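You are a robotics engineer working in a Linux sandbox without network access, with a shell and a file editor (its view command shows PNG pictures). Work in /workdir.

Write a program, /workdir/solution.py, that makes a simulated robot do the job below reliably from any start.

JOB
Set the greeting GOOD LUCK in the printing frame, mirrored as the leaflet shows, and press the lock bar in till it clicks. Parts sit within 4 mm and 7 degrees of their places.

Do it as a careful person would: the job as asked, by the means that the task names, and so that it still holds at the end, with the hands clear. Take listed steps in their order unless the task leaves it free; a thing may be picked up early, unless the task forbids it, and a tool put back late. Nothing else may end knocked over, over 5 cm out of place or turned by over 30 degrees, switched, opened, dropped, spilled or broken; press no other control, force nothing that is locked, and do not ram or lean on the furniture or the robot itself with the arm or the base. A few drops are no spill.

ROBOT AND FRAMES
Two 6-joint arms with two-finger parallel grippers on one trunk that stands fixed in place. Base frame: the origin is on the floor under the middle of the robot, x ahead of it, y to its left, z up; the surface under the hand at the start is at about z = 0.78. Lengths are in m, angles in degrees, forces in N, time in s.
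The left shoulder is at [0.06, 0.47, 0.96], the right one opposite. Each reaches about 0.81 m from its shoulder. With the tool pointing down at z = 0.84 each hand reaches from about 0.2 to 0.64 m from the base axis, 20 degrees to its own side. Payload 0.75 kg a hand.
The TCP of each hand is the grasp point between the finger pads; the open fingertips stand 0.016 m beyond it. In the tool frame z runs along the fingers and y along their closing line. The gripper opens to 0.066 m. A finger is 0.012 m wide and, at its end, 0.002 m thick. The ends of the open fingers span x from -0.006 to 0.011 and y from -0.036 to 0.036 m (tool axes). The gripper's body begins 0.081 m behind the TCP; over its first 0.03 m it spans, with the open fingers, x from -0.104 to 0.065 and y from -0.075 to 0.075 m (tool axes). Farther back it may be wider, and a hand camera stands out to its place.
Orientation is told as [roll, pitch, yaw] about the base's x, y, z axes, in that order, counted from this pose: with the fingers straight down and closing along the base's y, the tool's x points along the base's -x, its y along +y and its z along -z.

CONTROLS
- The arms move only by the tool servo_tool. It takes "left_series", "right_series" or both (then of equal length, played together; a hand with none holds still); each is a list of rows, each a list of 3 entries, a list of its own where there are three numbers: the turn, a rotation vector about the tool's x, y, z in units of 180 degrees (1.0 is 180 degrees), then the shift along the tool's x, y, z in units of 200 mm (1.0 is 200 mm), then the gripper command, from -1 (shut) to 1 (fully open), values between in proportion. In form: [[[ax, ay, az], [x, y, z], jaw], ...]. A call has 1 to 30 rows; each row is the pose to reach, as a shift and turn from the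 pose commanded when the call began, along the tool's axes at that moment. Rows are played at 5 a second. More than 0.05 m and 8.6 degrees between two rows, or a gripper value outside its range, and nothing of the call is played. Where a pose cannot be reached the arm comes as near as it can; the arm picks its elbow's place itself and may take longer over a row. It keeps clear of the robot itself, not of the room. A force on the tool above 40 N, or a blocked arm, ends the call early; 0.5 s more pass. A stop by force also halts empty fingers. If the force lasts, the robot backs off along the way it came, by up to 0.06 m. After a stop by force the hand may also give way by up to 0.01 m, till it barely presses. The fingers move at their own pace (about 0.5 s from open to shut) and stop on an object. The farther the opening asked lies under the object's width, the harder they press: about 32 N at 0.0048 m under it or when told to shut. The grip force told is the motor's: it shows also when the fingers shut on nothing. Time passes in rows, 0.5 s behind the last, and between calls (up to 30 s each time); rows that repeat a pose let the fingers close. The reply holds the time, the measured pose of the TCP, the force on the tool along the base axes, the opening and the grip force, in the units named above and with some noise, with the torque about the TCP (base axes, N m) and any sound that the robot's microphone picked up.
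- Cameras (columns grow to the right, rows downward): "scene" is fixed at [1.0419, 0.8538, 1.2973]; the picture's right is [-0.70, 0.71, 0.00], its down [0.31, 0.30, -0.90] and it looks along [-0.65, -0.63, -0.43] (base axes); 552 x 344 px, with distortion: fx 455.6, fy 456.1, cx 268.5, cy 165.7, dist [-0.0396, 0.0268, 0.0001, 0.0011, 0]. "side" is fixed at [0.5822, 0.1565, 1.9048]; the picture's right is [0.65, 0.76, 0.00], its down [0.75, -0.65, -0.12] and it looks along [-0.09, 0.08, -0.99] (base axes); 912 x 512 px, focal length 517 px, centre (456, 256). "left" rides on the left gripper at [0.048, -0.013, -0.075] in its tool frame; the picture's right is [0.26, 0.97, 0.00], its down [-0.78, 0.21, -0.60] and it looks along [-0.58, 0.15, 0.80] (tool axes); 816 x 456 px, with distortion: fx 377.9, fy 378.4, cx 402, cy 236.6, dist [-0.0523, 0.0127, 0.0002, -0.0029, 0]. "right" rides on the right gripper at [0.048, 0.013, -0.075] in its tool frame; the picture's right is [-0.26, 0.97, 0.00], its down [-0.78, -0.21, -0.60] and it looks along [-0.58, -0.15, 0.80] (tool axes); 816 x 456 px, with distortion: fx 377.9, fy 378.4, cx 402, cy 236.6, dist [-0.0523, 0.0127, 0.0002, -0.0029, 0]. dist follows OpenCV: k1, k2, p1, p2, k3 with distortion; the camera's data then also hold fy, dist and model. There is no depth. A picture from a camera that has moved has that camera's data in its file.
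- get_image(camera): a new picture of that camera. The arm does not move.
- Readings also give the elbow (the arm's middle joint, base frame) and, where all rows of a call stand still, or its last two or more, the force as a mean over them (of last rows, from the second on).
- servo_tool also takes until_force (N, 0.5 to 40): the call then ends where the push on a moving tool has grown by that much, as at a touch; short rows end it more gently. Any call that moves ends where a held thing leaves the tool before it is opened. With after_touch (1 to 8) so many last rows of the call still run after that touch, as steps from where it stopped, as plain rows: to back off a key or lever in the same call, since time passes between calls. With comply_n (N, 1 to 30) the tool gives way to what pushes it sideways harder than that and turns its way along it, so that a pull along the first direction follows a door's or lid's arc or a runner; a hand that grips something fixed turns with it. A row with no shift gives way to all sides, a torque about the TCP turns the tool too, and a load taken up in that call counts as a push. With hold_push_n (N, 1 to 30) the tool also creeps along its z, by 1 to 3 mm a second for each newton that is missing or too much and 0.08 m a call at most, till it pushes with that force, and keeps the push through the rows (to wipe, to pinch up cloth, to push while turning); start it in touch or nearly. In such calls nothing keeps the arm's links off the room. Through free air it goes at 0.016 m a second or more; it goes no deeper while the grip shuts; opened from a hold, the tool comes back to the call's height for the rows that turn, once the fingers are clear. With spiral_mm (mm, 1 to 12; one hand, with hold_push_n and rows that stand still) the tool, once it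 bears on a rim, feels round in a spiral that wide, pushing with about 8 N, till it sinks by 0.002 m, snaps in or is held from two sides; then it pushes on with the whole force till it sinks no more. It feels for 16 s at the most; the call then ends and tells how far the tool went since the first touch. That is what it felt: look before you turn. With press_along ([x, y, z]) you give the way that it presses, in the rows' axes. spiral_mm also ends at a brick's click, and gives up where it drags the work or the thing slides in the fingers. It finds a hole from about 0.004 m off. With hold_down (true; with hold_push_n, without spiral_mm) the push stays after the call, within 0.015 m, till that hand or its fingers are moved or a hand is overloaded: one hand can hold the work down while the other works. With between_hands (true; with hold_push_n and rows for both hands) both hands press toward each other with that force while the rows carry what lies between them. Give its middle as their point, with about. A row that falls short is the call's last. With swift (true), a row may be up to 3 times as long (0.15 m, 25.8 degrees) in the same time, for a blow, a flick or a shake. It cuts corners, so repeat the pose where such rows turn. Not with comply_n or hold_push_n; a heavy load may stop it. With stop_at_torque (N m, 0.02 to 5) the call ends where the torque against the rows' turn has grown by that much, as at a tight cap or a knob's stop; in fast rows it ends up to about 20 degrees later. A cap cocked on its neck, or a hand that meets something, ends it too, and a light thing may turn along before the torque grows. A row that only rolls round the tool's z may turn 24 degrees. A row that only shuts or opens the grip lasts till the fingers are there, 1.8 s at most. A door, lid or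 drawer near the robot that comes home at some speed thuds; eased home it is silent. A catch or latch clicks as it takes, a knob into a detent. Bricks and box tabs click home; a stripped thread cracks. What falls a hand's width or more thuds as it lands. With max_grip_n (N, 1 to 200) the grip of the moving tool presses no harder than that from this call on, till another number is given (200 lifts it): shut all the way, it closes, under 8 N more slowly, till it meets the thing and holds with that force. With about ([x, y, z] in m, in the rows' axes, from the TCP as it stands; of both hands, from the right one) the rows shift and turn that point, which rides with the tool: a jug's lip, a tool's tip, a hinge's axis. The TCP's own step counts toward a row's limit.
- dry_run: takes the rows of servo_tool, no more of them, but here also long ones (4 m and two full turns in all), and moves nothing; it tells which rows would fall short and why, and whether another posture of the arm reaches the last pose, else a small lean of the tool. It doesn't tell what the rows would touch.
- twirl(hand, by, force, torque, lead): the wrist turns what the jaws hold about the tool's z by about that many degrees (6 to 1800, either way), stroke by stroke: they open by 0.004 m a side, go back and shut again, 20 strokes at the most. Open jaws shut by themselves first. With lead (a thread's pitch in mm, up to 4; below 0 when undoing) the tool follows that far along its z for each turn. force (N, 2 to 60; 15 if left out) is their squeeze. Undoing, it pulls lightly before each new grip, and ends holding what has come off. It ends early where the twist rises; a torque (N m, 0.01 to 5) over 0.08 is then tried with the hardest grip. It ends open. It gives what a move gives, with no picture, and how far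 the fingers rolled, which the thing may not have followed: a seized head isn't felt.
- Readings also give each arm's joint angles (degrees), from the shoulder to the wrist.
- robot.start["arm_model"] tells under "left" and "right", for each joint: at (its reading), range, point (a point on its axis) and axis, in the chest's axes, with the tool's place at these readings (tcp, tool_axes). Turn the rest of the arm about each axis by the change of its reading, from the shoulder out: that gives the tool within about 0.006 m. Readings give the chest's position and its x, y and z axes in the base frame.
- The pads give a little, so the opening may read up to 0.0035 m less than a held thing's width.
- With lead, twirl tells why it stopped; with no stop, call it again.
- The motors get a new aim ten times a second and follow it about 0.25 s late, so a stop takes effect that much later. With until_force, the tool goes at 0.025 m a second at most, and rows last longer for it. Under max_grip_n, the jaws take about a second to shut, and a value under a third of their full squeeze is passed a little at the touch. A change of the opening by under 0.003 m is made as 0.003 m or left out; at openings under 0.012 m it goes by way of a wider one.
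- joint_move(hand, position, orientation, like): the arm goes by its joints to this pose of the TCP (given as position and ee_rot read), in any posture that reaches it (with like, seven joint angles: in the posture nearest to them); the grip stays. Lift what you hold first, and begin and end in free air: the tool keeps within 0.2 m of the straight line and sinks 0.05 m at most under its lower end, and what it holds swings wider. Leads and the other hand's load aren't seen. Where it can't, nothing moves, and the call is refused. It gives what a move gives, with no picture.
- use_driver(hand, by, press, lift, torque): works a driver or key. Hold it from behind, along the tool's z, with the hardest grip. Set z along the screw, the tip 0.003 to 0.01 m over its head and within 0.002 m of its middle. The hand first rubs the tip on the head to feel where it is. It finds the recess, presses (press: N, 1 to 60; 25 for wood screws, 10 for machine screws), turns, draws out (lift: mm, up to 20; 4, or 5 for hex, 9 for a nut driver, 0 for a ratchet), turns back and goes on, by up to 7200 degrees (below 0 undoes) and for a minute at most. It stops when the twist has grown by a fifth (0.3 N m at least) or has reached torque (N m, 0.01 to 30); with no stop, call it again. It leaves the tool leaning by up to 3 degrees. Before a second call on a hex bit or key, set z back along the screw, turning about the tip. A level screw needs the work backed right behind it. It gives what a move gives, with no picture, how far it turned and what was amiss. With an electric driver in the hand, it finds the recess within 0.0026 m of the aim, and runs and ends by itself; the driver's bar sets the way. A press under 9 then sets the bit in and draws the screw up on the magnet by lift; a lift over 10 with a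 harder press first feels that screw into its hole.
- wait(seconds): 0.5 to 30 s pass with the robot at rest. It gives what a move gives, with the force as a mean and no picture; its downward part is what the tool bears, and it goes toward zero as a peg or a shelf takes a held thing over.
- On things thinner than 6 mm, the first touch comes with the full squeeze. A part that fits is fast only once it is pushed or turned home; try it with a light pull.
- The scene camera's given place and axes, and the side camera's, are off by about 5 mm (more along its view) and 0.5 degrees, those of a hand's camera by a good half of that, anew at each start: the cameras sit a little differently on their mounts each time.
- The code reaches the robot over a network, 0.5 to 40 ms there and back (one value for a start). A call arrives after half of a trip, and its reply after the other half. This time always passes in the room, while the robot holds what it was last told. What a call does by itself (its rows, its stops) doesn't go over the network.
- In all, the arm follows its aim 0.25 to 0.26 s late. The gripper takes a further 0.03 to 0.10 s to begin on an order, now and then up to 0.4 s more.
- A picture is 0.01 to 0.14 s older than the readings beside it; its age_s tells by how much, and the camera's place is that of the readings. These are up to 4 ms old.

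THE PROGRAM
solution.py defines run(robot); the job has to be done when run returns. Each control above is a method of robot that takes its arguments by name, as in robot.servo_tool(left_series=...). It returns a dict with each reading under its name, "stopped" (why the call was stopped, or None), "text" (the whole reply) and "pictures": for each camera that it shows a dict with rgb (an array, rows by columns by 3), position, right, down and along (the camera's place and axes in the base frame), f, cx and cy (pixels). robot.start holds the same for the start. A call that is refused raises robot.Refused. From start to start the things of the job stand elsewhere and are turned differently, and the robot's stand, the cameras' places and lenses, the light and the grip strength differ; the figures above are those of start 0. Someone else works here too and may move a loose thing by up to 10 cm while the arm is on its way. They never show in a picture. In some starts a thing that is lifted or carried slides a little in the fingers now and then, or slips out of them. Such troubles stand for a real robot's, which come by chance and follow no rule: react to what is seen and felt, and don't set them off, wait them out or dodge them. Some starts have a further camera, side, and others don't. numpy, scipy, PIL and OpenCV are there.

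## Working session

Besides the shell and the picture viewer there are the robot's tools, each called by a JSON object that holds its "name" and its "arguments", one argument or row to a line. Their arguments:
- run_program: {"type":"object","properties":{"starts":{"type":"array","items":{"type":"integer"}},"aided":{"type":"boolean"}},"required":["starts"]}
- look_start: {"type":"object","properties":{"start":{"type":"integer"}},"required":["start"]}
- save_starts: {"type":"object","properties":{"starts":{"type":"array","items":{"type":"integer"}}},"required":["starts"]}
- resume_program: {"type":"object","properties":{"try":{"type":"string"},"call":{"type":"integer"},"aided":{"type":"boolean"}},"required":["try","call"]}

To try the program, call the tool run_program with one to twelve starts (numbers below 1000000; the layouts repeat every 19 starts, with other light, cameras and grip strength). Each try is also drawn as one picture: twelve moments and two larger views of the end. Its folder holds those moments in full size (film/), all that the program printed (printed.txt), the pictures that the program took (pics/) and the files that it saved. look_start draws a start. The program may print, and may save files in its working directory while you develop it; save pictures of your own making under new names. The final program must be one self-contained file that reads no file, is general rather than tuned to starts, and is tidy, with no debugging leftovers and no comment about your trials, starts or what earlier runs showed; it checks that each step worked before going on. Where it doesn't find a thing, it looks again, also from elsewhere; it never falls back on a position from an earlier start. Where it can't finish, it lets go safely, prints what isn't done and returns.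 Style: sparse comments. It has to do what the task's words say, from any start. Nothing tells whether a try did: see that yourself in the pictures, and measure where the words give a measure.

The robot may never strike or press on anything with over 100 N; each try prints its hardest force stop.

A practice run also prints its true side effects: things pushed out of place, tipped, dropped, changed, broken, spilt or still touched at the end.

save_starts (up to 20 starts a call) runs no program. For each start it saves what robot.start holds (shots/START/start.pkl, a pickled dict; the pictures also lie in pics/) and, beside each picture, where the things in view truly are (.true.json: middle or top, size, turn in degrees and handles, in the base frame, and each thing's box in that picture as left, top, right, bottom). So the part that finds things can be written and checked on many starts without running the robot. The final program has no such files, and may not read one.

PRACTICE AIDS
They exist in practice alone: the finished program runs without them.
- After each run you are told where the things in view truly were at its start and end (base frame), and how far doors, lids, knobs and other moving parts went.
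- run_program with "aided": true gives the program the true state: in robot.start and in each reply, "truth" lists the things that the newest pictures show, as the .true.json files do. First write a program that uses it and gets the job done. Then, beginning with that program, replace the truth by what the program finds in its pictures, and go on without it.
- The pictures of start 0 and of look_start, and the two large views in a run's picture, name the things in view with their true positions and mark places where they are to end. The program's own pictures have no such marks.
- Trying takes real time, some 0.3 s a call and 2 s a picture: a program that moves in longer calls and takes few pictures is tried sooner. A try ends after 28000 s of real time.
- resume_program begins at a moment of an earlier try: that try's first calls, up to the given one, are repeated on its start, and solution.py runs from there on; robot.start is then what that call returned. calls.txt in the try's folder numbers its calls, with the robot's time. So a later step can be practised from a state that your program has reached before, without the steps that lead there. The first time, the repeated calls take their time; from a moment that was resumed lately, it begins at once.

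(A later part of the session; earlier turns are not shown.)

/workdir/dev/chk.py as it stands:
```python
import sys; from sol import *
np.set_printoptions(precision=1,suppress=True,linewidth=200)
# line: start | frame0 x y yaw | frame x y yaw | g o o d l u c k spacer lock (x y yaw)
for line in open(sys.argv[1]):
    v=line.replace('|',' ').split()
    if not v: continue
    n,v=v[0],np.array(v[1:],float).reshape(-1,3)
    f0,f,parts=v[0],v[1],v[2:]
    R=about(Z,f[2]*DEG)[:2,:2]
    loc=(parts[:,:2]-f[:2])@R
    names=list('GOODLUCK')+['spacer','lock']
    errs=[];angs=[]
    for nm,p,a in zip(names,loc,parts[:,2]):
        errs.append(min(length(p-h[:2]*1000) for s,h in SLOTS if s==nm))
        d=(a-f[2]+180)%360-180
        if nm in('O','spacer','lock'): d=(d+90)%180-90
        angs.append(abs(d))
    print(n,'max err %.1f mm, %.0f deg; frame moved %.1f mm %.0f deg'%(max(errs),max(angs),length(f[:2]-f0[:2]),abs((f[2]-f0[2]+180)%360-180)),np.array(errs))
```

{"name": "run_program", "arguments": {
  "starts": [227,228,229,230,231,232,233,234,235,236,237,238],
  "aided": false
}}

```text
start 227: the program ran to its end; ended at 729 s after 344 calls; force stops 0; side effects: none; picture: runs/035_start227/film.png
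truly, at the start (base frame, m): printing frame middle [0.396, 0.089, 0.797], turned 173.0 degrees; letter g block middle [0.269, -0.097, 0.801], turned -49.0 degrees; letter o block middle [0.452, -0.012, 0.801], turned 16.0 degrees; letter o block middle [0.401, 0.266, 0.801], turned 58.0 degrees; letter d block middle [0.374, 0.192, 0.801], turned -4.0 degrees; letter l block middle [0.485, 0.279, 0.793], turned -79.0 degrees; letter u block middle [0.415, 0.313, 0.801], turned -86.0 degrees; letter c block middle [0.326, 0.344, 0.801], turned -5.0 degrees; letter k block middle [0.254, -0.044, 0.801], turned -59.0 degrees; spacer bar middle [0.268, 0.17, 0.797], turned 79.0 degrees; lock bar middle [0.339, -0.164, 0.796], turned 81.0 degrees; letter p block middle [0.415, -0.113, 0.801], turned -88.0 degrees; letter t block middle [0.351, 0.253, 0.801], turned -83.0 degrees; letter q block middle [0.287, 0.253, 0.801], turned -98.0 degrees; project board middle [0.347, 0.1, 0.784], turned -90.0 degrees; card offcut middle [0.566, 0.237, 0.783], its own corners [[0.578, 0.281, 0.783], [0.522, 0.225, 0.783], [0.554, 0.193, 0.783], [0.61, 0.25, 0.783]], 100% lying open
truly, at the end (base frame, m): printing frame middle [0.396, 0.087, 0.797], turned 173.0 degrees; letter g block middle [0.358, 0.061, 0.806], turned 173.0 degrees; letter o block middle [0.381, 0.058, 0.806], turned -7.0 degrees; letter o block middle [0.404, 0.056, 0.806], turned 173.0 degrees; letter d block middle [0.426, 0.053, 0.806], turned 173.0 degrees; letter l block middle [0.362, 0.102, 0.806], turned 173.0 degrees; letter u block middle [0.383, 0.1, 0.806], turned 173.0 degrees; letter c block middle [0.406, 0.097, 0.806], turned 173.0 degrees; letter k block middle [0.43, 0.094, 0.806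], turned 173.0 degrees; spacer bar middle [0.395, 0.078, 0.802], turned -7.0 degrees; lock bar middle [0.4, 0.121, 0.805], turned -7.0 degrees; letter q block middle [0.287, 0.253, 0.801], turned -98.0 degrees; leaflet middle [0.377, 0.599, 0.913], turned -93.0 degrees; letter t block middle [0.351, 0.253, 0.801], turned -83.0 degrees
truly, parts that move: spray button slides from 0 (shut) to 6 (open) mm: -0 at the start, -0 to -0 on the way, -0 at the end
GOOD LUCK is set and the lock has clicked.

start 228: the program ran to its end; ended at 758 s after 358 calls; force stops 0; side effects: none; picture: runs/035_start228/film.png
truly, at the start (base frame, m): printing frame middle [0.382, 0.0, 0.797], turned -90.0 degrees; letter g block middle [0.265, -0.238, 0.801], turned 112.0 degrees; letter o block middle [0.364, -0.151, 0.801], turned 165.0 degrees; letter o block middle [0.266, 0.006, 0.801], turned 129.0 degrees; letter d block middle [0.486, 0.024, 0.791], turned 0.0 degrees; letter l block middle [0.278, 0.08, 0.801], turned -152.0 degrees; letter u block middle [0.366, 0.117, 0.801], turned -89.0 degrees; letter c block middle [0.344, 0.232, 0.801], turned 72.0 degrees; letter k block middle [0.277, -0.111, 0.801], turned -147.0 degrees; spacer bar middle [0.473, 0.104, 0.788], turned 93.0 degrees; lock bar middle [0.462, -0.092, 0.797], turned 178.0 degrees; letter t block middle [0.351, 0.153, 0.801], turned -83.0 degrees; letter q block middle [0.287, 0.153, 0.801], turned -98.0 degrees; letter p block middle [0.415, -0.213, 0.801], turned -88.0 degrees; project board middle [0.347, 0.0, 0.784], turned -90.0 degrees; card offcut middle [0.566, 0.137, 0.783], its own corners [[0.578, 0.181, 0.783], [0.522, 0.125, 0.783], [0.554, 0.093, 0.783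], [0.61, 0.15, 0.783]], 100% lying open
truly, at the end (base frame, m): printing frame middle [0.384, -0.001, 0.797], turned -90.0 degrees; letter g block middle [0.414, -0.036, 0.806], turned -90.0 degrees; letter o block middle [0.414, -0.013, 0.806], turned -90.0 degrees; letter o block middle [0.414, 0.01, 0.806], turned 90.0 degrees; letter d block middle [0.414, 0.033, 0.806], turned -90.0 degrees; letter l block middle [0.372, -0.037, 0.806], turned -90.0 degrees; letter u block middle [0.372, -0.015, 0.806], turned -90.0 degrees; letter c block middle [0.372, 0.008, 0.806], turned -90.0 degrees; letter k block middle [0.372, 0.032, 0.806], turned -90.0 degrees; spacer bar middle [0.393, -0.001, 0.802], turned 90.0 degrees; lock bar middle [0.35, -0.001, 0.805], turned 90.0 degrees; leaflet middle [0.352, 0.508, 0.913], turned -93.0 degrees; letter q block middle [0.287, 0.153, 0.801], turned -98.0 degrees; letter t block middle [0.351, 0.153, 0.801], turned -83.0 degrees; letter p block middle [0.415, -0.213, 0.801], turned -88.0 degrees
GOOD LUCK is set and the lock has clicked.

start 229: the program ran to its end; ended at 815 s after 390 calls; force stops 0; side effects: none; picture: runs/035_start229/film.png
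truly, at the start (base frame, m): printing frame middle [0.432, 0.0, 0.797], turned -90.0 degrees; letter g block middle [0.518, -0.166, 0.797], turned 122.0 degrees; letter o block middle [0.313, 0.01, 0.801], turned -39.0 degrees; letter o block middle [0.38, 0.215, 0.801], turned 51.0 degrees; letter d block middle [0.486, -0.282, 0.791], turned -75.0 degrees; letter l block middle [0.327, 0.278, 0.79], turned 64.0 degrees; letter u block middle [0.449, 0.149, 0.801], turned 67.0 degrees; letter c block middle [0.311, 0.069, 0.801], turned -16.0 degrees; letter k block middle [0.314, -0.089, 0.801], turned -42.0 degrees; spacer bar middle [0.355, 0.112, 0.797], turned -3.0 degrees; lock bar middle [0.422, -0.096, 0.798], turned -1.0 degrees; letter q block middle [0.337, 0.153, 0.801], turned -98.0 degrees; letter t block middle [0.401, 0.153, 0.801], turned -83.0 degrees; letter p block middle [0.465, -0.213, 0.801], turned -88.0 degrees; project board middle [0.397, 0.0, 0.784], turned -90.0 degrees; card offcut middle [0.616, 0.137, 0.783], its own corners [[0.628, 0.181, 0.783], [0.572, 0.125, 0.783], [0.604, 0.093, 0.783], [0.66, 0.15, 0.783]], 100% lying open
truly, at the end (base frame, m): printing frame middle [0.437, -0.004, 0.797], turned -91.0 degrees; letter g block middle [0.467, -0.039, 0.806], turned -91.0 degrees; letter o block middle [0.467, -0.016, 0.806], turned -91.0 degrees; letter o block middle [0.467, 0.007, 0.806], turned -91.0 degrees; letter d block middle [0.468, 0.03, 0.806], turned -91.0 degrees; letter l block middle [0.425, -0.039, 0.806], turned -91.0 degrees; letter u block middle [0.426, -0.018, 0.806], turned -91.0 degrees; letter c block middle [0.426, 0.005, 0.806], turned -91.0 degrees; letter k block middle [0.426, 0.029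, 0.806], turned -91.0 degrees; spacer bar middle [0.446, -0.004, 0.802], turned 89.0 degrees; lock bar middle [0.403, -0.003, 0.805], turned 89.0 degrees; leaflet middle [0.431, 0.528, 0.913], turned -91.0 degrees; letter q block middle [0.337, 0.153, 0.801], turned -98.0 degrees; letter t block middle [0.401, 0.153, 0.801], turned -83.0 degrees; letter p block middle [0.465, -0.213, 0.801], turned -88.0 degrees
GOOD LUCK is set and the lock has clicked.

start 230: the program ran to its end; ended at 864 s after 421 calls; force stops 0; side effects: none; picture: runs/035_start230/film.png
truly, at the start (base frame, m): printing frame middle [0.475, -0.008, 0.797], turned 113.0 degrees; letter g block middle [0.583, -0.124, 0.793], turned 103.0 degrees; letter o block middle [0.538, 0.112, 0.801], turned 107.0 degrees; letter o block middle [0.412, 0.147, 0.801], turned -107.0 degrees; letter d block middle [0.463, -0.132, 0.801], turned 86.0 degrees; letter l block middle [0.496, 0.122, 0.801], turned -101.0 degrees; letter u block middle [0.47, 0.251, 0.801], turned 120.0 degrees; letter c block middle [0.563, 0.253, 0.797], turned 134.0 degrees; letter k block middle [0.373, -0.014, 0.801], turned -71.0 degrees; spacer bar middle [0.369, 0.099, 0.797], turned -88.0 degrees; lock bar middle [0.433, -0.177, 0.798], turned 168.0 degrees; letter q block middle [0.382, 0.19, 0.801], turned -98.0 degrees; letter t block middle [0.446, 0.19, 0.801], turned -83.0 degrees; project board middle [0.441, 0.037, 0.784], turned -90.0 degrees; letter p block middle [0.508, -0.176, 0.801], turned -88.0 degrees; card offcut middle [0.666, 0.187, 0.783], its own corners [[0.678, 0.231, 0.783], [0.622, 0.175, 0.783], [0.654, 0.143, 0.783], [0.71, 0.2, 0.783]], 100% lying open
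truly, at the end (base frame, m): printing frame middle [0.448, -0.045, 0.797], turned 90.0 degrees; letter g block middle [0.418, -0.011, 0.806], turned 90.0 degrees; letter o block middle [0.418, -0.057, 0.806], turned 90.0 degrees; letter o block middle [0.418, -0.034, 0.806], turned -90.0 degrees; letter d block middle [0.418, -0.079, 0.806], turned 90.0 degrees; letter l block middle [0.46, -0.01, 0.806], turned 90.0 degrees; letter u block middle [0.459, -0.032, 0.806], turned 90.0 degrees; letter c block middle [0.459, -0.054, 0.806], turned 90.0 degrees; letter k block middle [0.459, -0.078, 0.806], turned 90.0 degrees; spacer bar middle [0.439, -0.045, 0.802], turned -90.0 degrees; lock bar middle [0.482, -0.045, 0.805], turned 90.0 degrees; leaflet middle [0.454, 0.553, 0.913], turned -84.0 degrees; letter q block middle [0.382, 0.19, 0.801], turned -98.0 degrees; letter t block middle [0.446, 0.19, 0.801], turned -83.0 degrees
truly, parts that move: spray button slides from 0 (shut) to 6 (open) mm: -0 at the start, -0 to -0 on the way, -0 at the end
GOOD LUCK is set and the lock has clicked.

start 231: the program ran to its end; ended at 898 s after 432 calls; force stops 0; side effects: none; picture: runs/035_start231/film.png
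truly, at the start (base frame, m): printing frame middle [0.487, 0.032, 0.797], turned -91.0 degrees; letter g block middle [0.556, -0.056, 0.801], turned 6.0 degrees; letter o block middle [0.342, -0.139, 0.801], turned 102.0 degrees; letter o block middle [0.383, 0.24, 0.801], turned -124.0 degrees; letter d block middle [0.376, -0.02, 0.801], turned -116.0 degrees; letter l block middle [0.318, 0.164, 0.79], turned 143.0 degrees; letter u block middle [0.586, 0.026, 0.792], turned -9.0 degrees; letter c block middle [0.492, 0.247, 0.801], turned -146.0 degrees; letter k block middle [0.384, -0.143, 0.801], turned 168.0 degrees; spacer bar middle [0.381, 0.096, 0.797], turned -89.0 degrees; lock bar middle [0.433, -0.187, 0.798], turned 166.0 degrees; letter q block middle [0.395, 0.187, 0.801], turned -99.0 degrees; letter t block middle [0.459, 0.185, 0.801], turned -84.0 degrees; letter p block middle [0.516, -0.182, 0.801], turned -89.0 degrees; project board middle [0.452, 0.032, 0.784], turned -91.0 degrees; card offcut middle [0.666, 0.187, 0.783], its own corners [[0.678, 0.231, 0.783], [0.622, 0.175, 0.783], [0.654, 0.143, 0.783], [0.71, 0.2, 0.783]], 100% lying open
truly, at the end (base frame, m): printing frame middle [0.471, 0.065, 0.797], turned -81.0 degrees; letter g block middle [0.506, 0.036, 0.806], turned -81.0 degrees; letter o block middle [0.503, 0.059, 0.806], turned 99.0 degrees; letter o block middle [0.499, 0.082, 0.806], turned 99.0 degrees; letter d block middle [0.495, 0.104, 0.806], turned -81.0 degrees; letter l block middle [0.466, 0.028, 0.806], turned -81.0 degrees; letter u block middle [0.462, 0.049, 0.806], turned -81.0 degrees; letter c block middle [0.459, 0.072, 0.806], turned -81.0 degrees; letter k block middle [0.455, 0.096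, 0.806], turned -81.0 degrees; spacer bar middle [0.481, 0.066, 0.802], turned 99.0 degrees; lock bar middle [0.438, 0.06, 0.805], turned 99.0 degrees; leaflet middle [0.457, 0.536, 0.913], turned -94.0 degrees; letter q block middle [0.395, 0.186, 0.801], turned -99.0 degrees; letter t block middle [0.459, 0.185, 0.801], turned -84.0 degrees
truly, parts that move: spray button slides from 0 (shut) to 6 (open) mm: -0 at the start, -0 to -0 on the way, -0 at the end
GOOD LUCK is set and the lock has clicked.

start 232: the program ran to its end; ended at 677 s after 345 calls; force stops 0; side effects: none; picture: runs/035_start232/film.png
truly, at the start (base frame, m): printing frame middle [0.46, 0.135, 0.797], turned -18.0 degrees; letter g block middle [0.33, -0.156, 0.801], turned 40.0 degrees; letter o block middle [0.35, -0.002, 0.801], turned 65.0 degrees; letter o block middle [0.39, 0.29, 0.801], turned 28.0 degrees; letter d block middle [0.262, -0.148, 0.801], turned -32.0 degrees; letter l block middle [0.26, 0.264, 0.801], turned 92.0 degrees; letter u block middle [0.436, 0.029, 0.801], turned -37.0 degrees; letter c block middle [0.258, 0.142, 0.801], turned 25.0 degrees; letter k block middle [0.366, -0.078, 0.801], turned -115.0 degrees; spacer bar middle [0.3, 0.196, 0.797], turned -25.0 degrees; lock bar middle [0.304, 0.091, 0.798], turned 96.0 degrees; letter t block middle [0.371, 0.244, 0.801], turned -87.0 degrees; letter p block middle [0.41, -0.125, 0.801], turned -92.0 degrees; letter q block middle [0.307, 0.249, 0.801], turned -102.0 degrees; project board middle [0.356, 0.092, 0.784], turned -94.0 degrees; card offcut middle [0.566, 0.237, 0.783], its own corners [[0.578, 0.281, 0.783], [0.522, 0.225, 0.783], [0.554, 0.193,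 0.783], [0.61, 0.25, 0.783]], 100% lying open
truly, at the end (base frame, m): printing frame middle [0.435, 0.149, 0.797], turned -17.0 degrees; letter g block middle [0.477, 0.167, 0.806], turned -17.0 degrees; letter o block middle [0.433, 0.181, 0.806], turned -17.0 degrees; letter o block middle [0.455, 0.174, 0.806], turned 163.0 degrees; letter d block middle [0.412, 0.188, 0.806], turned -17.0 degrees; letter l block middle [0.466, 0.128, 0.806], turned -17.0 degrees; letter u block middle [0.446, 0.134, 0.806], turned -17.0 degrees; letter c block middle [0.424, 0.141, 0.806], turned -17.0 degrees; letter k block middle [0.401, 0.148, 0.806], turned -17.0 degrees; spacer bar middle [0.438, 0.158, 0.802], turned -17.0 degrees; lock bar middle [0.425, 0.117, 0.805], turned -18.0 degrees; letter q block middle [0.307, 0.249, 0.801], turned -102.0 degrees; leaflet middle [0.381, 0.598, 0.913], turned -88.0 degrees; letter t block middle [0.371, 0.244, 0.801], turned -87.0 degrees
truly, parts that move: spray button slides from 0 (shut) to 6 (open) mm: -0 at the start, -0 to -0 on the way, -0 at the end
Trouble: the U is not where it was
GOOD LUCK is set and the lock has clicked.

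start 233: the program ran to its end; ended at 1035 s after 483 calls; force stops 0; side effects: none; picture: runs/035_start233/film.png
truly, at the start (base frame, m): printing frame middle [0.511, -0.089, 0.797], turned -48.0 degrees; letter g block middle [0.584, -0.277, 0.793], turned -80.0 degrees; letter o block middle [0.402, -0.27, 0.801], turned -119.0 degrees; letter o block middle [0.477, 0.06, 0.801], turned -175.0 degrees; letter d block middle [0.572, 0.06, 0.796], turned -119.0 degrees; letter l block middle [0.44, 0.196, 0.801], turned 94.0 degrees; letter u block middle [0.54, 0.115, 0.801], turned 121.0 degrees; letter c block middle [0.58, 0.174, 0.793], turned -109.0 degrees; letter k block middle [0.516, 0.039, 0.801], turned 85.0 degrees; spacer bar middle [0.387, -0.009, 0.797], turned 70.0 degrees; lock bar middle [0.346, -0.123, 0.798], turned -111.0 degrees; leaflet middle [0.448, 0.434, 0.913], turned -91.0 degrees; project board middle [0.447, -0.05, 0.784], turned -90.0 degrees; letter q block middle [0.387, 0.103, 0.801], turned -98.0 degrees; letter p block middle [0.515, -0.263, 0.801], turned -88.0 degrees; letter t block middle [0.451, 0.103, 0.801], turned -83.0 degrees
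truly, at the end (base frame, m): printing frame middle [0.476, -0.109, 0.797], turned -25.0 degrees; letter g block middle [0.519, -0.096, 0.806], turned -25.0 degrees; letter o block middle [0.477, -0.077, 0.806], turned -25.0 degrees; letter o block middle [0.498, -0.086, 0.806], turned 155.0 degrees; letter d block middle [0.457, -0.067, 0.806], turned -25.0 degrees; letter l block middle [0.503, -0.134, 0.806], turned -25.0 degrees; letter u block middle [0.484, -0.125, 0.806], turned -25.0 degrees; letter c block middle [0.463, -0.116, 0.806], turned -25.0 degrees; letter k block middle [0.441, -0.106, 0.806], turned -25.0 degrees; spacer bar middle [0.48, -0.101, 0.802], turned -25.0 degrees; lock bar middle [0.462, -0.14, 0.805], turned -25.0 degrees; leaflet middle [0.448, 0.434, 0.913], turned -91.0 degrees
truly, parts that move: spray button slides from 0 (shut) to 6 (open) mm: -0 at the start, -0 to -0 on the way, -0 at the end
GOOD LUCK is set and the lock has clicked.

start 234: the program ran to its end; ended at 666 s after 332 calls; force stops 0; side effects: none; picture: runs/035_start234/film.png
truly, at the start (base frame, m): printing frame middle [0.413, 0.021, 0.797], turned 5.0 degrees; letter g block middle [0.474, -0.222, 0.791], turned 148.0 degrees; letter o block middle [0.305, -0.037, 0.801], turned 75.0 degrees; letter o block middle [0.408, 0.272, 0.801], turned 115.0 degrees; letter d block middle [0.468, 0.124, 0.801], turned 24.0 degrees; letter l block middle [0.298, 0.26, 0.801], turned 71.0 degrees; letter u block middle [0.421, 0.151, 0.801], turned 103.0 degrees; letter c block middle [0.359, 0.292, 0.801], turned -22.0 degrees; letter k block middle [0.472, -0.102, 0.801], turned 148.0 degrees; spacer bar middle [0.33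, 0.138, 0.797], turned -68.0 degrees; lock bar middle [0.319, -0.195, 0.797], turned 139.0 degrees; letter q block middle [0.337, 0.212, 0.801], turned -98.0 degrees; letter t block middle [0.401, 0.212, 0.801], turned -83.0 degrees; project board middle [0.396, 0.059, 0.784], turned -90.0 degrees; letter p block middle [0.463, -0.155, 0.801], turned -88.0 degrees; card offcut middle [0.616, 0.187, 0.783], its own corners [[0.628, 0.231, 0.783], [0.572, 0.175, 0.783], [0.604, 0.143, 0.783], [0.66, 0.2, 0.783]], 100% lying open
truly, at the end (base frame, m): printing frame middle [0.414, 0.021, 0.797], turned 5.0 degrees; letter g block middle [0.445, 0.055, 0.806], turned 5.0 degrees; letter o block middle [0.399, 0.05, 0.806], turned -175.0 degrees; letter o block middle [0.422, 0.052, 0.806], turned 5.0 degrees; letter d block middle [0.376, 0.048, 0.806], turned 5.0 degrees; letter l block middle [0.45, 0.013, 0.806], turned 5.0 degrees; letter u block middle [0.429, 0.012, 0.806], turned 5.0 degrees; letter c block middle [0.406, 0.009, 0.806], turned 5.0 degrees; letter k block middle [0.382, 0.007, 0.806], turned 5.0 degrees; spacer bar middle [0.413, 0.031, 0.802], turned -175.0 degrees; lock bar middle [0.417, -0.012, 0.805], turned -175.0 degrees; leaflet middle [0.414, 0.54, 0.913], turned -91.0 degrees; letter q block middle [0.337, 0.212, 0.801], turned -98.0 degrees; letter t block middle [0.401, 0.212, 0.801], turned -83.0 degrees
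GOOD LUCK is set and the lock has clicked.

start 235: the program ran to its end; ended at 578 s after 291 calls; force stops 0; side effects: none; picture: runs/035_start235/film.png
truly, at the start (base frame, m): printing frame middle [0.385, 0.057, 0.797], turned -90.0 degrees; letter g block middle [0.367, -0.055, 0.801], turned 110.0 degrees; letter o block middle [0.452, -0.096, 0.801], turned -90.0 degrees; letter o block middle [0.439, 0.156, 0.801], turned -159.0 degrees; letter d block middle [0.451, -0.034, 0.801], turned 91.0 degrees; letter l block middle [0.253, 0.28, 0.801], turned -5.0 degrees; letter u block middle [0.256, 0.166, 0.801], turned 75.0 degrees; letter c block middle [0.335, 0.302, 0.801], turned -62.0 degrees; letter k block middle [0.293, -0.141, 0.801], turned 53.0 degrees; spacer bar middle [0.458, 0.25, 0.797], turned 98.0 degrees; lock bar middle [0.29, 0.047, 0.798], turned 89.0 degrees; letter p block middle [0.419, -0.156, 0.801], turned -88.0 degrees; letter t block middle [0.353, 0.209, 0.801], turned -83.0 degrees; letter q block middle [0.289, 0.209, 0.801], turned -98.0 degrees; project board middle [0.35, 0.056, 0.784], turned -90.0 degrees; card offcut middle [0.566, 0.237, 0.783], its own corners [[0.578, 0.281, 0.783], [0.522, 0.225, 0.783], [0.554, 0.193, 0.783], [0.61, 0.25, 0.783]], 100% lying open
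truly, at the end (base frame, m): printing frame middle [0.389, 0.053, 0.797], turned -89.0 degrees; letter g block middle [0.42, 0.019, 0.806], turned -89.0 degrees; letter o block middle [0.419, 0.065, 0.806], turned -89.0 degrees; letter o block middle [0.419, 0.042, 0.806], turned 91.0 degrees; letter d block middle [0.419, 0.087, 0.806], turned -89.0 degrees; letter l block middle [0.378, 0.017, 0.806], turned -89.0 degrees; letter u block middle [0.378, 0.038, 0.806], turned -89.0 degrees; letter c block middle [0.377, 0.061, 0.806], turned -89.0 degrees; letter k block middle [0.377, 0.085, 0.806], turned -89.0 degrees; spacer bar middle [0.398, 0.053, 0.802], turned 91.0 degrees; lock bar middle [0.355, 0.052, 0.805], turned 91.0 degrees; leaflet middle [0.33, 0.592, 0.913], turned -89.0 degrees; letter q block middle [0.289, 0.209, 0.801], turned -98.0 degrees; letter t block middle [0.353, 0.209, 0.801], turned -83.0 degrees; letter p block middle [0.419, -0.156, 0.801], turned -88.0 degrees
truly, parts that move: heat tool switch slides from 0 (shut) to 12 (open) mm: -0 at the start, -0 to -0 on the way, -0 at the end
GOOD LUCK is set and the lock has clicked.

start 236: the program ran to its end; ended at 708 s after 354 calls; force stops 0; side effects: none; picture: runs/035_start236/film.png
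truly, at the start (base frame, m): printing frame middle [0.513, -0.057, 0.796], turned -82.0 degrees; letter g block middle [0.414, -0.148, 0.801], turned 132.0 degrees; letter o block middle [0.522, -0.335, 0.795], turned 91.0 degrees; letter o block middle [0.435, 0.107, 0.801], turned 87.0 degrees; letter d block middle [0.38, -0.001, 0.801], turned -155.0 degrees; letter l block middle [0.42, -0.053, 0.801], turned -3.0 degrees; letter u block middle [0.431, -0.204, 0.801], turned -50.0 degrees; letter c block middle [0.477, -0.204, 0.801], turned -153.0 degrees; letter k block middle [0.353, -0.367, 0.795], turned -164.0 degrees; spacer bar middle [0.341, -0.271, 0.797], turned -92.0 degrees; lock bar middle [0.296, -0.217, 0.798], turned -76.0 degrees; letter q block middle [0.337, 0.053, 0.801], turned -98.0 degrees; letter t block middle [0.401, 0.053, 0.801], turned -83.0 degrees; project board middle [0.397, -0.1, 0.784], turned -90.0 degrees; letter p block middle [0.465, -0.313, 0.801], turned -88.0 degrees; card offcut middle [0.616, 0.037, 0.783], its own corners [[0.628, 0.081, 0.783], [0.572, 0.025, 0.783], [0.604, -0.007, 0.783], [0.66, 0.05, 0.783]], 100% lying open
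truly, at the end (base frame, m): printing frame middle [0.477, -0.076, 0.797], turned -107.0 degrees; letter g block middle [0.496, -0.117, 0.806], turned -107.0 degrees; letter o block middle [0.509, -0.073, 0.806], turned 73.0 degrees; letter o block middle [0.503, -0.095, 0.806], turned 73.0 degrees; letter d block middle [0.516, -0.052, 0.806], turned -107.0 degrees; letter l block middle [0.456, -0.107, 0.806], turned -107.0 degrees; letter u block middle [0.462, -0.086, 0.806], turned -107.0 degrees; letter c block middle [0.469, -0.064, 0.806], turned -107.0 degrees; letter k block middle [0.476, -0.041, 0.806], turned -107.0 degrees; spacer bar middle [0.486, -0.078, 0.802], turned -107.0 degrees; lock bar middle [0.445, -0.066, 0.805], turned 73.0 degrees; leaflet middle [0.402, 0.384, 0.913], turned -90.0 degrees; letter p block middle [0.465, -0.313, 0.801], turned -88.0 degrees
GOOD LUCK is set and the lock has clicked.

start 237: the program ran to its end; ended at 721 s after 338 calls; force stops 0; side effects: none; picture: runs/035_start237/film.png
truly, at the start (base frame, m): printing frame middle [0.408, 0.05, 0.797], turned -76.0 degrees; letter g block middle [0.38, -0.158, 0.801], turned 174.0 degrees; letter o block middle [0.36, 0.159, 0.801], turned 144.0 degrees; letter o block middle [0.375, 0.336, 0.801], turned 153.0 degrees; letter d block middle [0.379, -0.051, 0.801], turned -168.0 degrees; letter l block middle [0.422, 0.196, 0.801], turned -47.0 degrees; letter u block middle [0.486, 0.194, 0.792], turned 162.0 degrees; letter c block middle [0.257, 0.303, 0.801], turned -75.0 degrees; letter k block middle [0.355, -0.108, 0.801], turned -38.0 degrees; spacer bar middle [0.279, 0.16, 0.797], turned 12.0 degrees; lock bar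 middle [0.286, 0.026, 0.8], turned -91.0 degrees; letter t block middle [0.356, 0.243, 0.801], turned -81.0 degrees; letter q block middle [0.292, 0.241, 0.801], turned -96.0 degrees; project board middle [0.356, 0.09, 0.784], turned -88.0 degrees; letter p block middle [0.431, -0.121, 0.801], turned -86.0 degrees; card offcut middle [0.566, 0.237, 0.783], its own corners [[0.578, 0.281, 0.783], [0.522, 0.225, 0.783], [0.554, 0.193, 0.783], [0.61, 0.25, 0.783]], 100% lying open
truly, at the end (base frame, m): printing frame middle [0.409, 0.049, 0.797], turned -75.0 degrees; letter g block middle [0.447, 0.024, 0.806], turned -75.0 degrees; letter o block middle [0.436, 0.068, 0.806], turned -75.0 degrees; letter o block middle [0.442, 0.046, 0.806], turned -75.0 degrees; letter d block middle [0.43, 0.09, 0.806], turned -75.0 degrees; letter l block middle [0.408, 0.012, 0.806], turned -75.0 degrees; letter u block middle [0.402, 0.032, 0.806], turned -75.0 degrees; letter c block middle [0.396, 0.054, 0.806], turned -75.0 degrees; letter k block middle [0.39, 0.078, 0.806], turned -75.0 degrees; spacer bar middle [0.419, 0.051, 0.802], turned -75.0 degrees; lock bar middle [0.377, 0.04, 0.805], turned -75.0 degrees; letter q block middle [0.292, 0.241, 0.801], turned -96.0 degrees; leaflet middle [0.352, 0.626, 0.913], turned -84.0 degrees; letter t block middle [0.356, 0.243, 0.801], turned -81.0 degrees
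truly, parts that move: spray button slides from 0 (shut) to 6 (open) mm: -0 at the start, -0 to -0 on the way, -0 at the end
GOOD LUCK is set and the lock has clicked.

start 238: the program ran to its end; ended at 1004 s after 480 calls; force stops 0; side effects: none; picture: runs/035_start238/film.png
truly, at the start (base frame, m): printing frame middle [0.465, 0.059, 0.796], turned 102.0 degrees; letter g block middle [0.265, -0.142, 0.801], turned -11.0 degrees; letter o block middle [0.48, -0.206, 0.791], turned 150.0 degrees; letter o block middle [0.367, -0.048, 0.801], turned -73.0 degrees; letter d block middle [0.485, 0.172, 0.791], turned -43.0 degrees; letter l block middle [0.411, 0.194, 0.801], turned -8.0 degrees; letter u block middle [0.36, 0.054, 0.801], turned 83.0 degrees; letter c block middle [0.456, 0.228, 0.801], turned 22.0 degrees; letter k block middle [0.483, -0.097, 0.792], turned 152.0 degrees; spacer bar middle [0.272, 0.269, 0.797], turned -175.0 degrees; lock bar middle [0.323, -0.075, 0.798], turned 101.0 degrees; letter p block middle [0.415, -0.163, 0.801], turned -88.0 degrees; letter q block middle [0.287, 0.203, 0.801], turned -98.0 degrees; letter t block middle [0.351, 0.203, 0.801], turned -83.0 degrees; project board middle [0.347, 0.05, 0.784], turned -90.0 degrees; card offcut middle [0.566, 0.187, 0.783], its own corners [[0.578, 0.231, 0.783], [0.522, 0.175, 0.783], [0.554, 0.143, 0.783], [0.61, 0.2, 0.783]], 100% lying open
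truly, at the end (base frame, m): printing frame middle [0.417, 0.073, 0.797], turned 127.0 degrees; letter g block middle [0.372, 0.083, 0.806], turned 127.0 degrees; letter o block middle [0.4, 0.046, 0.806], turned -53.0 degrees; letter o block middle [0.386, 0.065, 0.806], turned -53.0 degrees; letter d block middle [0.413, 0.028, 0.806], turned 127.0 degrees; letter l block middle [0.404, 0.109, 0.806], turned 127.0 degrees; letter u block middle [0.417, 0.092, 0.806], turned 127.0 degrees; letter c block middle [0.431, 0.073, 0.806], turned 127.0 degrees; letter k block middle [0.446, 0.054, 0.806], turned 127.0 degrees; spacer bar middle [0.41, 0.067, 0.802], turned -53.0 degrees; lock bar middle [0.444, 0.094, 0.805], turned 127.0 degrees; leaflet middle [0.359, 0.546, 0.913], turned -93.0 degrees; letter q block middle [0.287, 0.203, 0.801], turned -98.0 degrees; letter t block middle [0.351, 0.203, 0.801], turned -83.0 degrees; letter p block middle [0.415, -0.163, 0.801], turned -88.0 degrees
truly, parts that move: heat tool switch slides from 0 (shut) to 12 (open) mm: -0 at the start, -0 to -0 on the way, -0 at the end
GOOD LUCK is set and the lock has clicked.
```

```bash
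cd /workdir/dev && cat > e035.txt <<'EOF'
227 396 89 173 396 87 173 358 61 173 381 58 -7 404 56 173 426 53 173 362 102 173 383 100 173 406 97 173 430 94 173 395 78 -7 400 121 -7
228 382 0 -90 384 -1 -90 414 -36 -90 414 -13 -90 414 10 90 414 33 -90 372 -37 -90 372 -15 -90 372 8 -90 372 32 -90 393 -1 90 350 -1 90
229 432 0 -90 437 -4 -91 467 -39 -91 467 -16 -91 467 7 -91 468 30 -91 425 -39 -91 426 -18 -91 426 5 -91 426 29 -91 446 -4 89 403 -3 89
230 475 -8 113 448 -45 90 418 -11 90 418 -57 90 418 -34 -90 418 -79 90 460 -10 90 459 -32 90 459 -54 90 459 -78 90 439 -45 -90 482 -45 90
231 487 32 -91 471 65 -81 506 36 -81 503 59 99 499 82 99 495 104 -81 466 28 -81 462 49 -81 459 72 -81 455 96 -81 481 66 99 438 60 99
232 460 135 -18 435 149 -17 477 167 -17 433 181 -17 455 174 163 412 188 -17 466 128 -17 446 134 -17 424 141 -17 401 148 -17 438 158 -17 425 117 -18
233 511 -89 -48 476 -109 -25 519 -96 -25 477 -77 -25 498 -86 155 457 -67 -25 503 -134 -25 484 -125 -25 463 -116 -25 441 -106 -25 480 -101 -25 462 -140 -25
234 413 21 5 414 21 5 445 55 5 399 50 -175 422 52 5 376 48 5 450 13 5 429 12 5 406 9 5 382 7 5 413 31 -175 417 -12 -175
235 385 57 -90 389 53 -89 420 19 -89 419 65 -89 419 42 91 419 87 -89 378 17 -89 378 38 -89 377 61 -89 377 85 -89 398 53 91 355 52 91
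236 513 -57 -82 477 -76 -107 496 -117 -107 509 -73 73 503 -95 73 516 -52 -107 456 -107 -107 462 -86 -107 469 -64 -107 476 -41 -107 486 -78 -107 445 -66 73
237 408 50 -76 409 49 -75 447 24 -75 436 68 -75 442 46 -75 430 90 -75 408 12 -75 402 32 -75 396 54 -75 390 78 -75 419 51 -75 377 40 -75
238 465 59 102 417 73 127 372 83 127 400 46 -53 386 65 -53 413 28 127 404 109 127 417 92 127 431 73 127 446 54 127 410 67 -53 444 94 127
EOF
python chk.py e035.txt; cd ..; md5sum solution.py; grep -h "Trouble\|not done\|Not done" runs/034_start*/printed.txt runs/035_start*/printed.txt; grep -il click runs/035_start*/calls.txt | wc -l
```

```text
227 max err 2.0 mm, 0 deg; frame moved 2.0 mm 0 deg [0.1 0.6 1.  0.8 0.6 0.6 0.5 1.1 0.9 2. ]
228 max err 1.8 mm, 0 deg; frame moved 2.2 mm 0 deg [0.6 0.5 0.5 0.9 1.3 1.4 1.4 1.7 0.9 1.8]
229 max err 1.8 mm, 0 deg; frame moved 6.4 mm 1 deg [0.2 0.6 0.9 1.3 1.2 0.2 0.6 1.3 0.9 1.8]
230 max err 1.8 mm, 0 deg; frame moved 45.8 mm 23 deg [0.8 1.1 1.1 0.9 1.7 1.4 0.6 1.1 0.9 1.8]
231 max err 1.7 mm, 0 deg; frame moved 36.7 mm 10 deg [0.7 1.1 1.4 1.7 0.4 0.7 0.3 1.3 0.6 1.1]
232 max err 1.3 mm, 1 deg; frame moved 28.7 mm 1 deg [1.  0.5 0.7 0.2 0.5 0.7 0.4 0.4 0.5 1.3]
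233 max err 1.9 mm, 0 deg; frame moved 40.3 mm 23 deg [1.3 1.9 1.8 1.8 1.2 0.6 1.2 1.8 1.  1.8]
234 max err 2.3 mm, 0 deg; frame moved 1.0 mm 0 deg [1.1 1.5 1.3 2.3 1.1 0.5 0.8 1.3 0.2 0.9]
235 max err 1.8 mm, 0 deg; frame moved 5.7 mm 1 deg [0.1 0.6 0.8 0.3 1.  0.7 1.2 0.8 0.9 1.8]
236 max err 1.5 mm, 0 deg; frame moved 40.7 mm 25 deg [1.  1.5 1.4 1.2 0.5 0.9 0.8 1.4 1.  1.3]
237 max err 1.1 mm, 0 deg; frame moved 1.4 mm 1 deg [0.7 0.7 0.8 1.1 0.7 0.5 0.7 1.  0.7 1.1]
238 max err 2.0 mm, 0 deg; frame moved 50.0 mm 25 deg [0.7 0.7 0.9 0.4 0.8 1.1 0.5 1.3 0.9 2. ]
1ed8654b6624284ebea20b9773607c90  solution.py
Trouble: the O is not where it was
Trouble: the grasp of the lock failed
Trouble: the left arm was stopped: stopped in row 27 (left hand): the held thing left the tool; the commanded pose is now the measured one
Trouble: the spacer is not where it was
Trouble: the O is not where it was
Trouble: the U is not where it was
0
```

View /workdir/runs/035_start238/film.png

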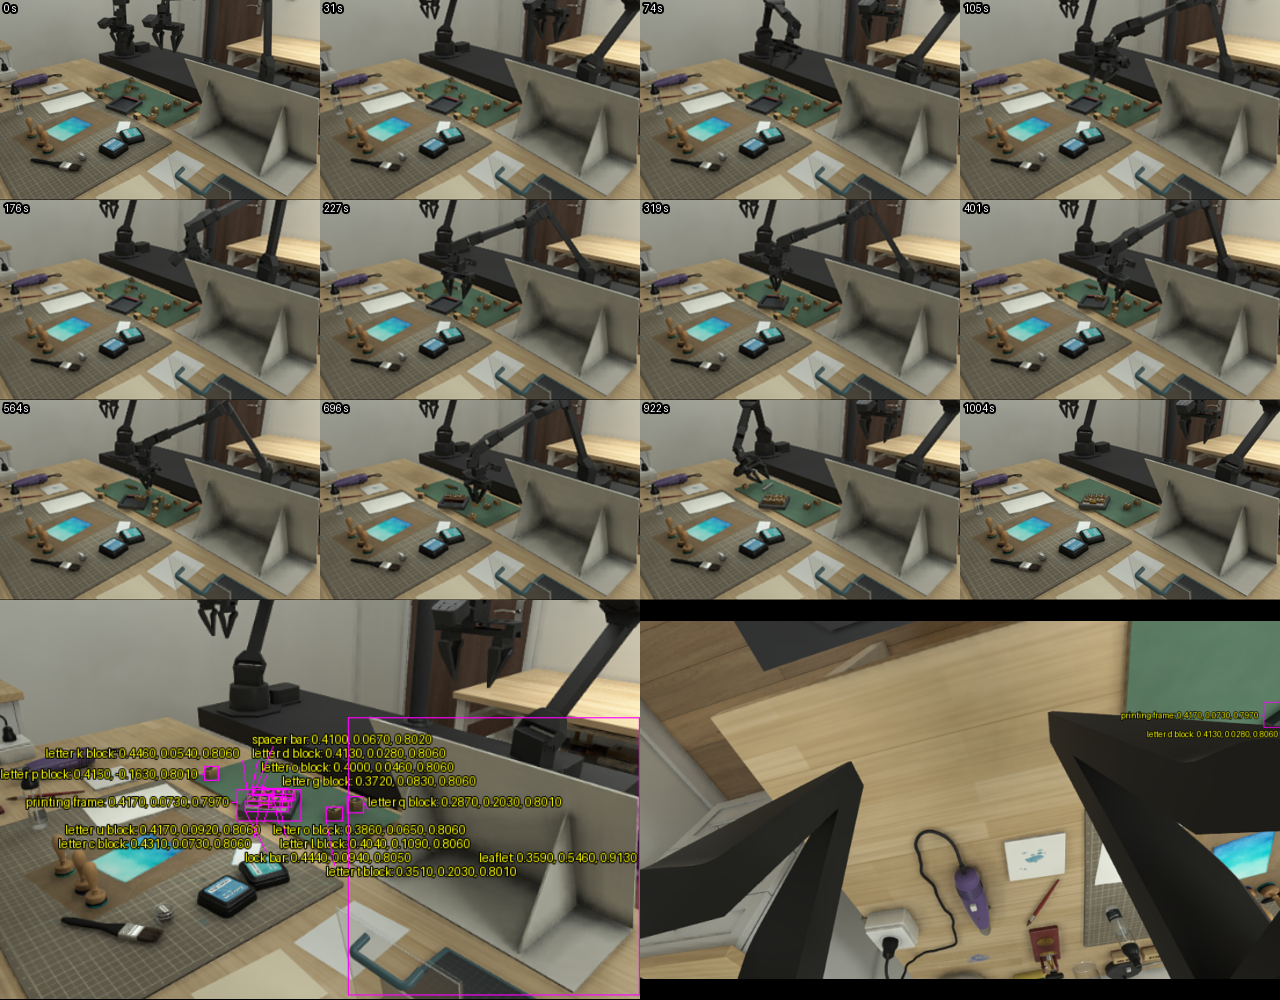

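```bash
cd /workdir && tail -4 runs/035_start238/calls.txt | cut -c1-220; echo ---; grep -n -i "click" solution.py; echo ---; ls runs/035_start238; echo ---; for n in $(grep -n -i "click" solution.py | cut -d: -f1); do sed -n "$((n>8?n-8:1)),$((n+5))p" solution.py; echo ......; done | head -170
```

```text
477 993.9 s get_image
478 996.9 s servo_tool
479 997.6 s joint_move
480 1003.6 s servo_tool
---
414:        self.heard_click = False
429:        self.heard_click |= any(sound in str(reply.get('heard')) for sound in ('snap', 'click'))
1883:            if not fitting or (name == 'lock' and not any(arm.heard_click for arm in self.arms)):
1957:        if name == 'lock' and not arm.heard_click:
1958:            raise Trouble('the lock has not clicked', frame.centre)
1961:        """Bears down on the lock, harder and harder, till it clicks."""
1965:            if arm.heard_click or arm.reply[arm.name + '_force'] @ up > 34.5:
2201:        print(f"Not set in the frame: {', '.join(left)}." if left else 'GOOD LUCK is set and the lock has clicked.')
---
calls.txt
film
film.png
pics
printed.txt
solution.py
---
    DRAG_PER_LOAD = np.array([0, 0.48, 0.08, 0.08, 0, 0]) * DEG

    def __init__(self, robot, name):
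        self.robot, self.name = robot, name
        start = robot.start
        self.side = 1 if name == 'left' else -1
        self.shoulder = np.round(np.add(start['chest position'],
                                        start['arm_model'][name]['point'][1]), 3)
        self.heard_click = False
        self.read(start)
        picture = start['pictures'][name]
        u, _, v = np.linalg.svd(np.array([picture[k] for k in ('right', 'down', 'along')]).T)
        self.mount = inverse(self.forward(self.q)) @ pose(u @ v, picture['position'])
        self.camera_in_hand = inverse(FINGERTIPS) @ self.mount
......
        self.drift = np.eye(4)
        self.command, self.way = None, np.zeros(6)
        self.jaw = FULL_OPENING
        self.load = self.held = None

    def read(self, reply):
        """Takes the joint angles from their own readings and from the tool's together."""
        self.reply, self.opening = reply, reply[self.name + '_width']
        self.heard_click |= any(sound in str(reply.get('heard')) for sound in ('snap', 'click'))
        q = np.delete(reply[self.name + '_joint angles'], 2) * DEG * [-self.side, 1, 1, -self.side, 1, -self.side]
        tool = read_pose(reply[self.name + '_position'], reply[self.name + '_ee_rot'])
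        weights = np.repeat([0.03 * DEG / (0.07 * MM), 0.6], 3)
        slopes = step_between(self.forward(q), self.forward(q + 1e-5 * np.eye(6))) / 1e-5 * weights
        self.q = q + np.linalg.solve(slopes @ slopes.T + np.eye(6),
......

        Those that were accepted before are allowed more.
        """
        result = []
        for slot, (name, _) in enumerate(SLOTS):
            limit = np.r_[np.array([12, 18, 2.5] if name == 'spacer' else [7, 9, 2.5]) * MM, 6 * DEG, 6 * DEG, 15 * DEG]
            fitting = [body for body in self.contents() if body.name == name and body not in result
                       and (self.slot_error(body, slot) < limit * (1.4 if slot < self.accepted else 1)).all()]
            if not fitting or (name == 'lock' and not any(arm.heard_click for arm in self.arms)):
                break
            result.append(fitting[0])
        return result

    def entry(self, slot):
......
        if name == 'lock':
            self.press(arm)
        elif not bar:
            arm.line(hand(*home[:2] + PUSH, depth + max(depth - sole[:, 2].mean(), 0)), pace=3 * MM)
        place = np.minimum(origin(inverse(frame.at) @ arm.hand() @ arm.held), home)
        self.note_push(slot, home - place)
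        self.let_go(arm, frame.at @ pose(turned, np.r_[place[:2], home[2]]), 3 * MM)
        self.look(arm, body)
        if name == 'lock' and not arm.heard_click:
            raise Trouble('the lock has not clicked', frame.centre)

    def press(self, arm):
        """Bears down on the lock, harder and harder, till it clicks."""
        up, q = self.find('frame').at[:3, 2], arm.q
......
            self.press(arm)
        elif not bar:
            arm.line(hand(*home[:2] + PUSH, depth + max(depth - sole[:, 2].mean(), 0)), pace=3 * MM)
        place = np.minimum(origin(inverse(frame.at) @ arm.hand() @ arm.held), home)
        self.note_push(slot, home - place)
        self.let_go(arm, frame.at @ pose(turned, np.r_[place[:2], home[2]]), 3 * MM)
        self.look(arm, body)
        if name == 'lock' and not arm.heard_click:
            raise Trouble('the lock has not clicked', frame.centre)

    def press(self, arm):
        """Bears down on the lock, harder and harder, till it clicks."""
        up, q = self.find('frame').at[:3, 2], arm.q
        for force in range(10, 50, 4):
......
        place = np.minimum(origin(inverse(frame.at) @ arm.hand() @ arm.held), home)
        self.note_push(slot, home - place)
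        self.let_go(arm, frame.at @ pose(turned, np.r_[place[:2], home[2]]), 3 * MM)
        self.look(arm, body)
        if name == 'lock' and not arm.heard_click:
            raise Trouble('the lock has not clicked', frame.centre)

    def press(self, arm):
        """Bears down on the lock, harder and harder, till it clicks."""
        up, q = self.find('frame').at[:3, 2], arm.q
        for force in range(10, 50, 4):
            arm.push(q, -force * up)
            if arm.heard_click or arm.reply[arm.name + '_force'] @ up > 34.5:
                break
......
        if name == 'lock' and not arm.heard_click:
            raise Trouble('the lock has not clicked', frame.centre)

    def press(self, arm):
        """Bears down on the lock, harder and harder, till it clicks."""
        up, q = self.find('frame').at[:3, 2], arm.q
        for force in range(10, 50, 4):
            arm.push(q, -force * up)
            if arm.heard_click or arm.reply[arm.name + '_force'] @ up > 34.5:
                break
        arm.push(arm.q, 0 * up)

    def close_up(self, spacer):
        """Straddles the first row and the spacer, and draws them together."""
......
                self.free_hand()
                if self.active.load:
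                    rid(self.active)
                self.park(self.active)
                break
            except Exception as error:
                print(f'Trouble: {error}')
        left = [name for name, _ in SLOTS[len(self.seated()):]]
        print(f"Not set in the frame: {', '.join(left)}." if left else 'GOOD LUCK is set and the lock has clicked.')


def run(robot):
    job = Job(robot)
    job.work()
......
```

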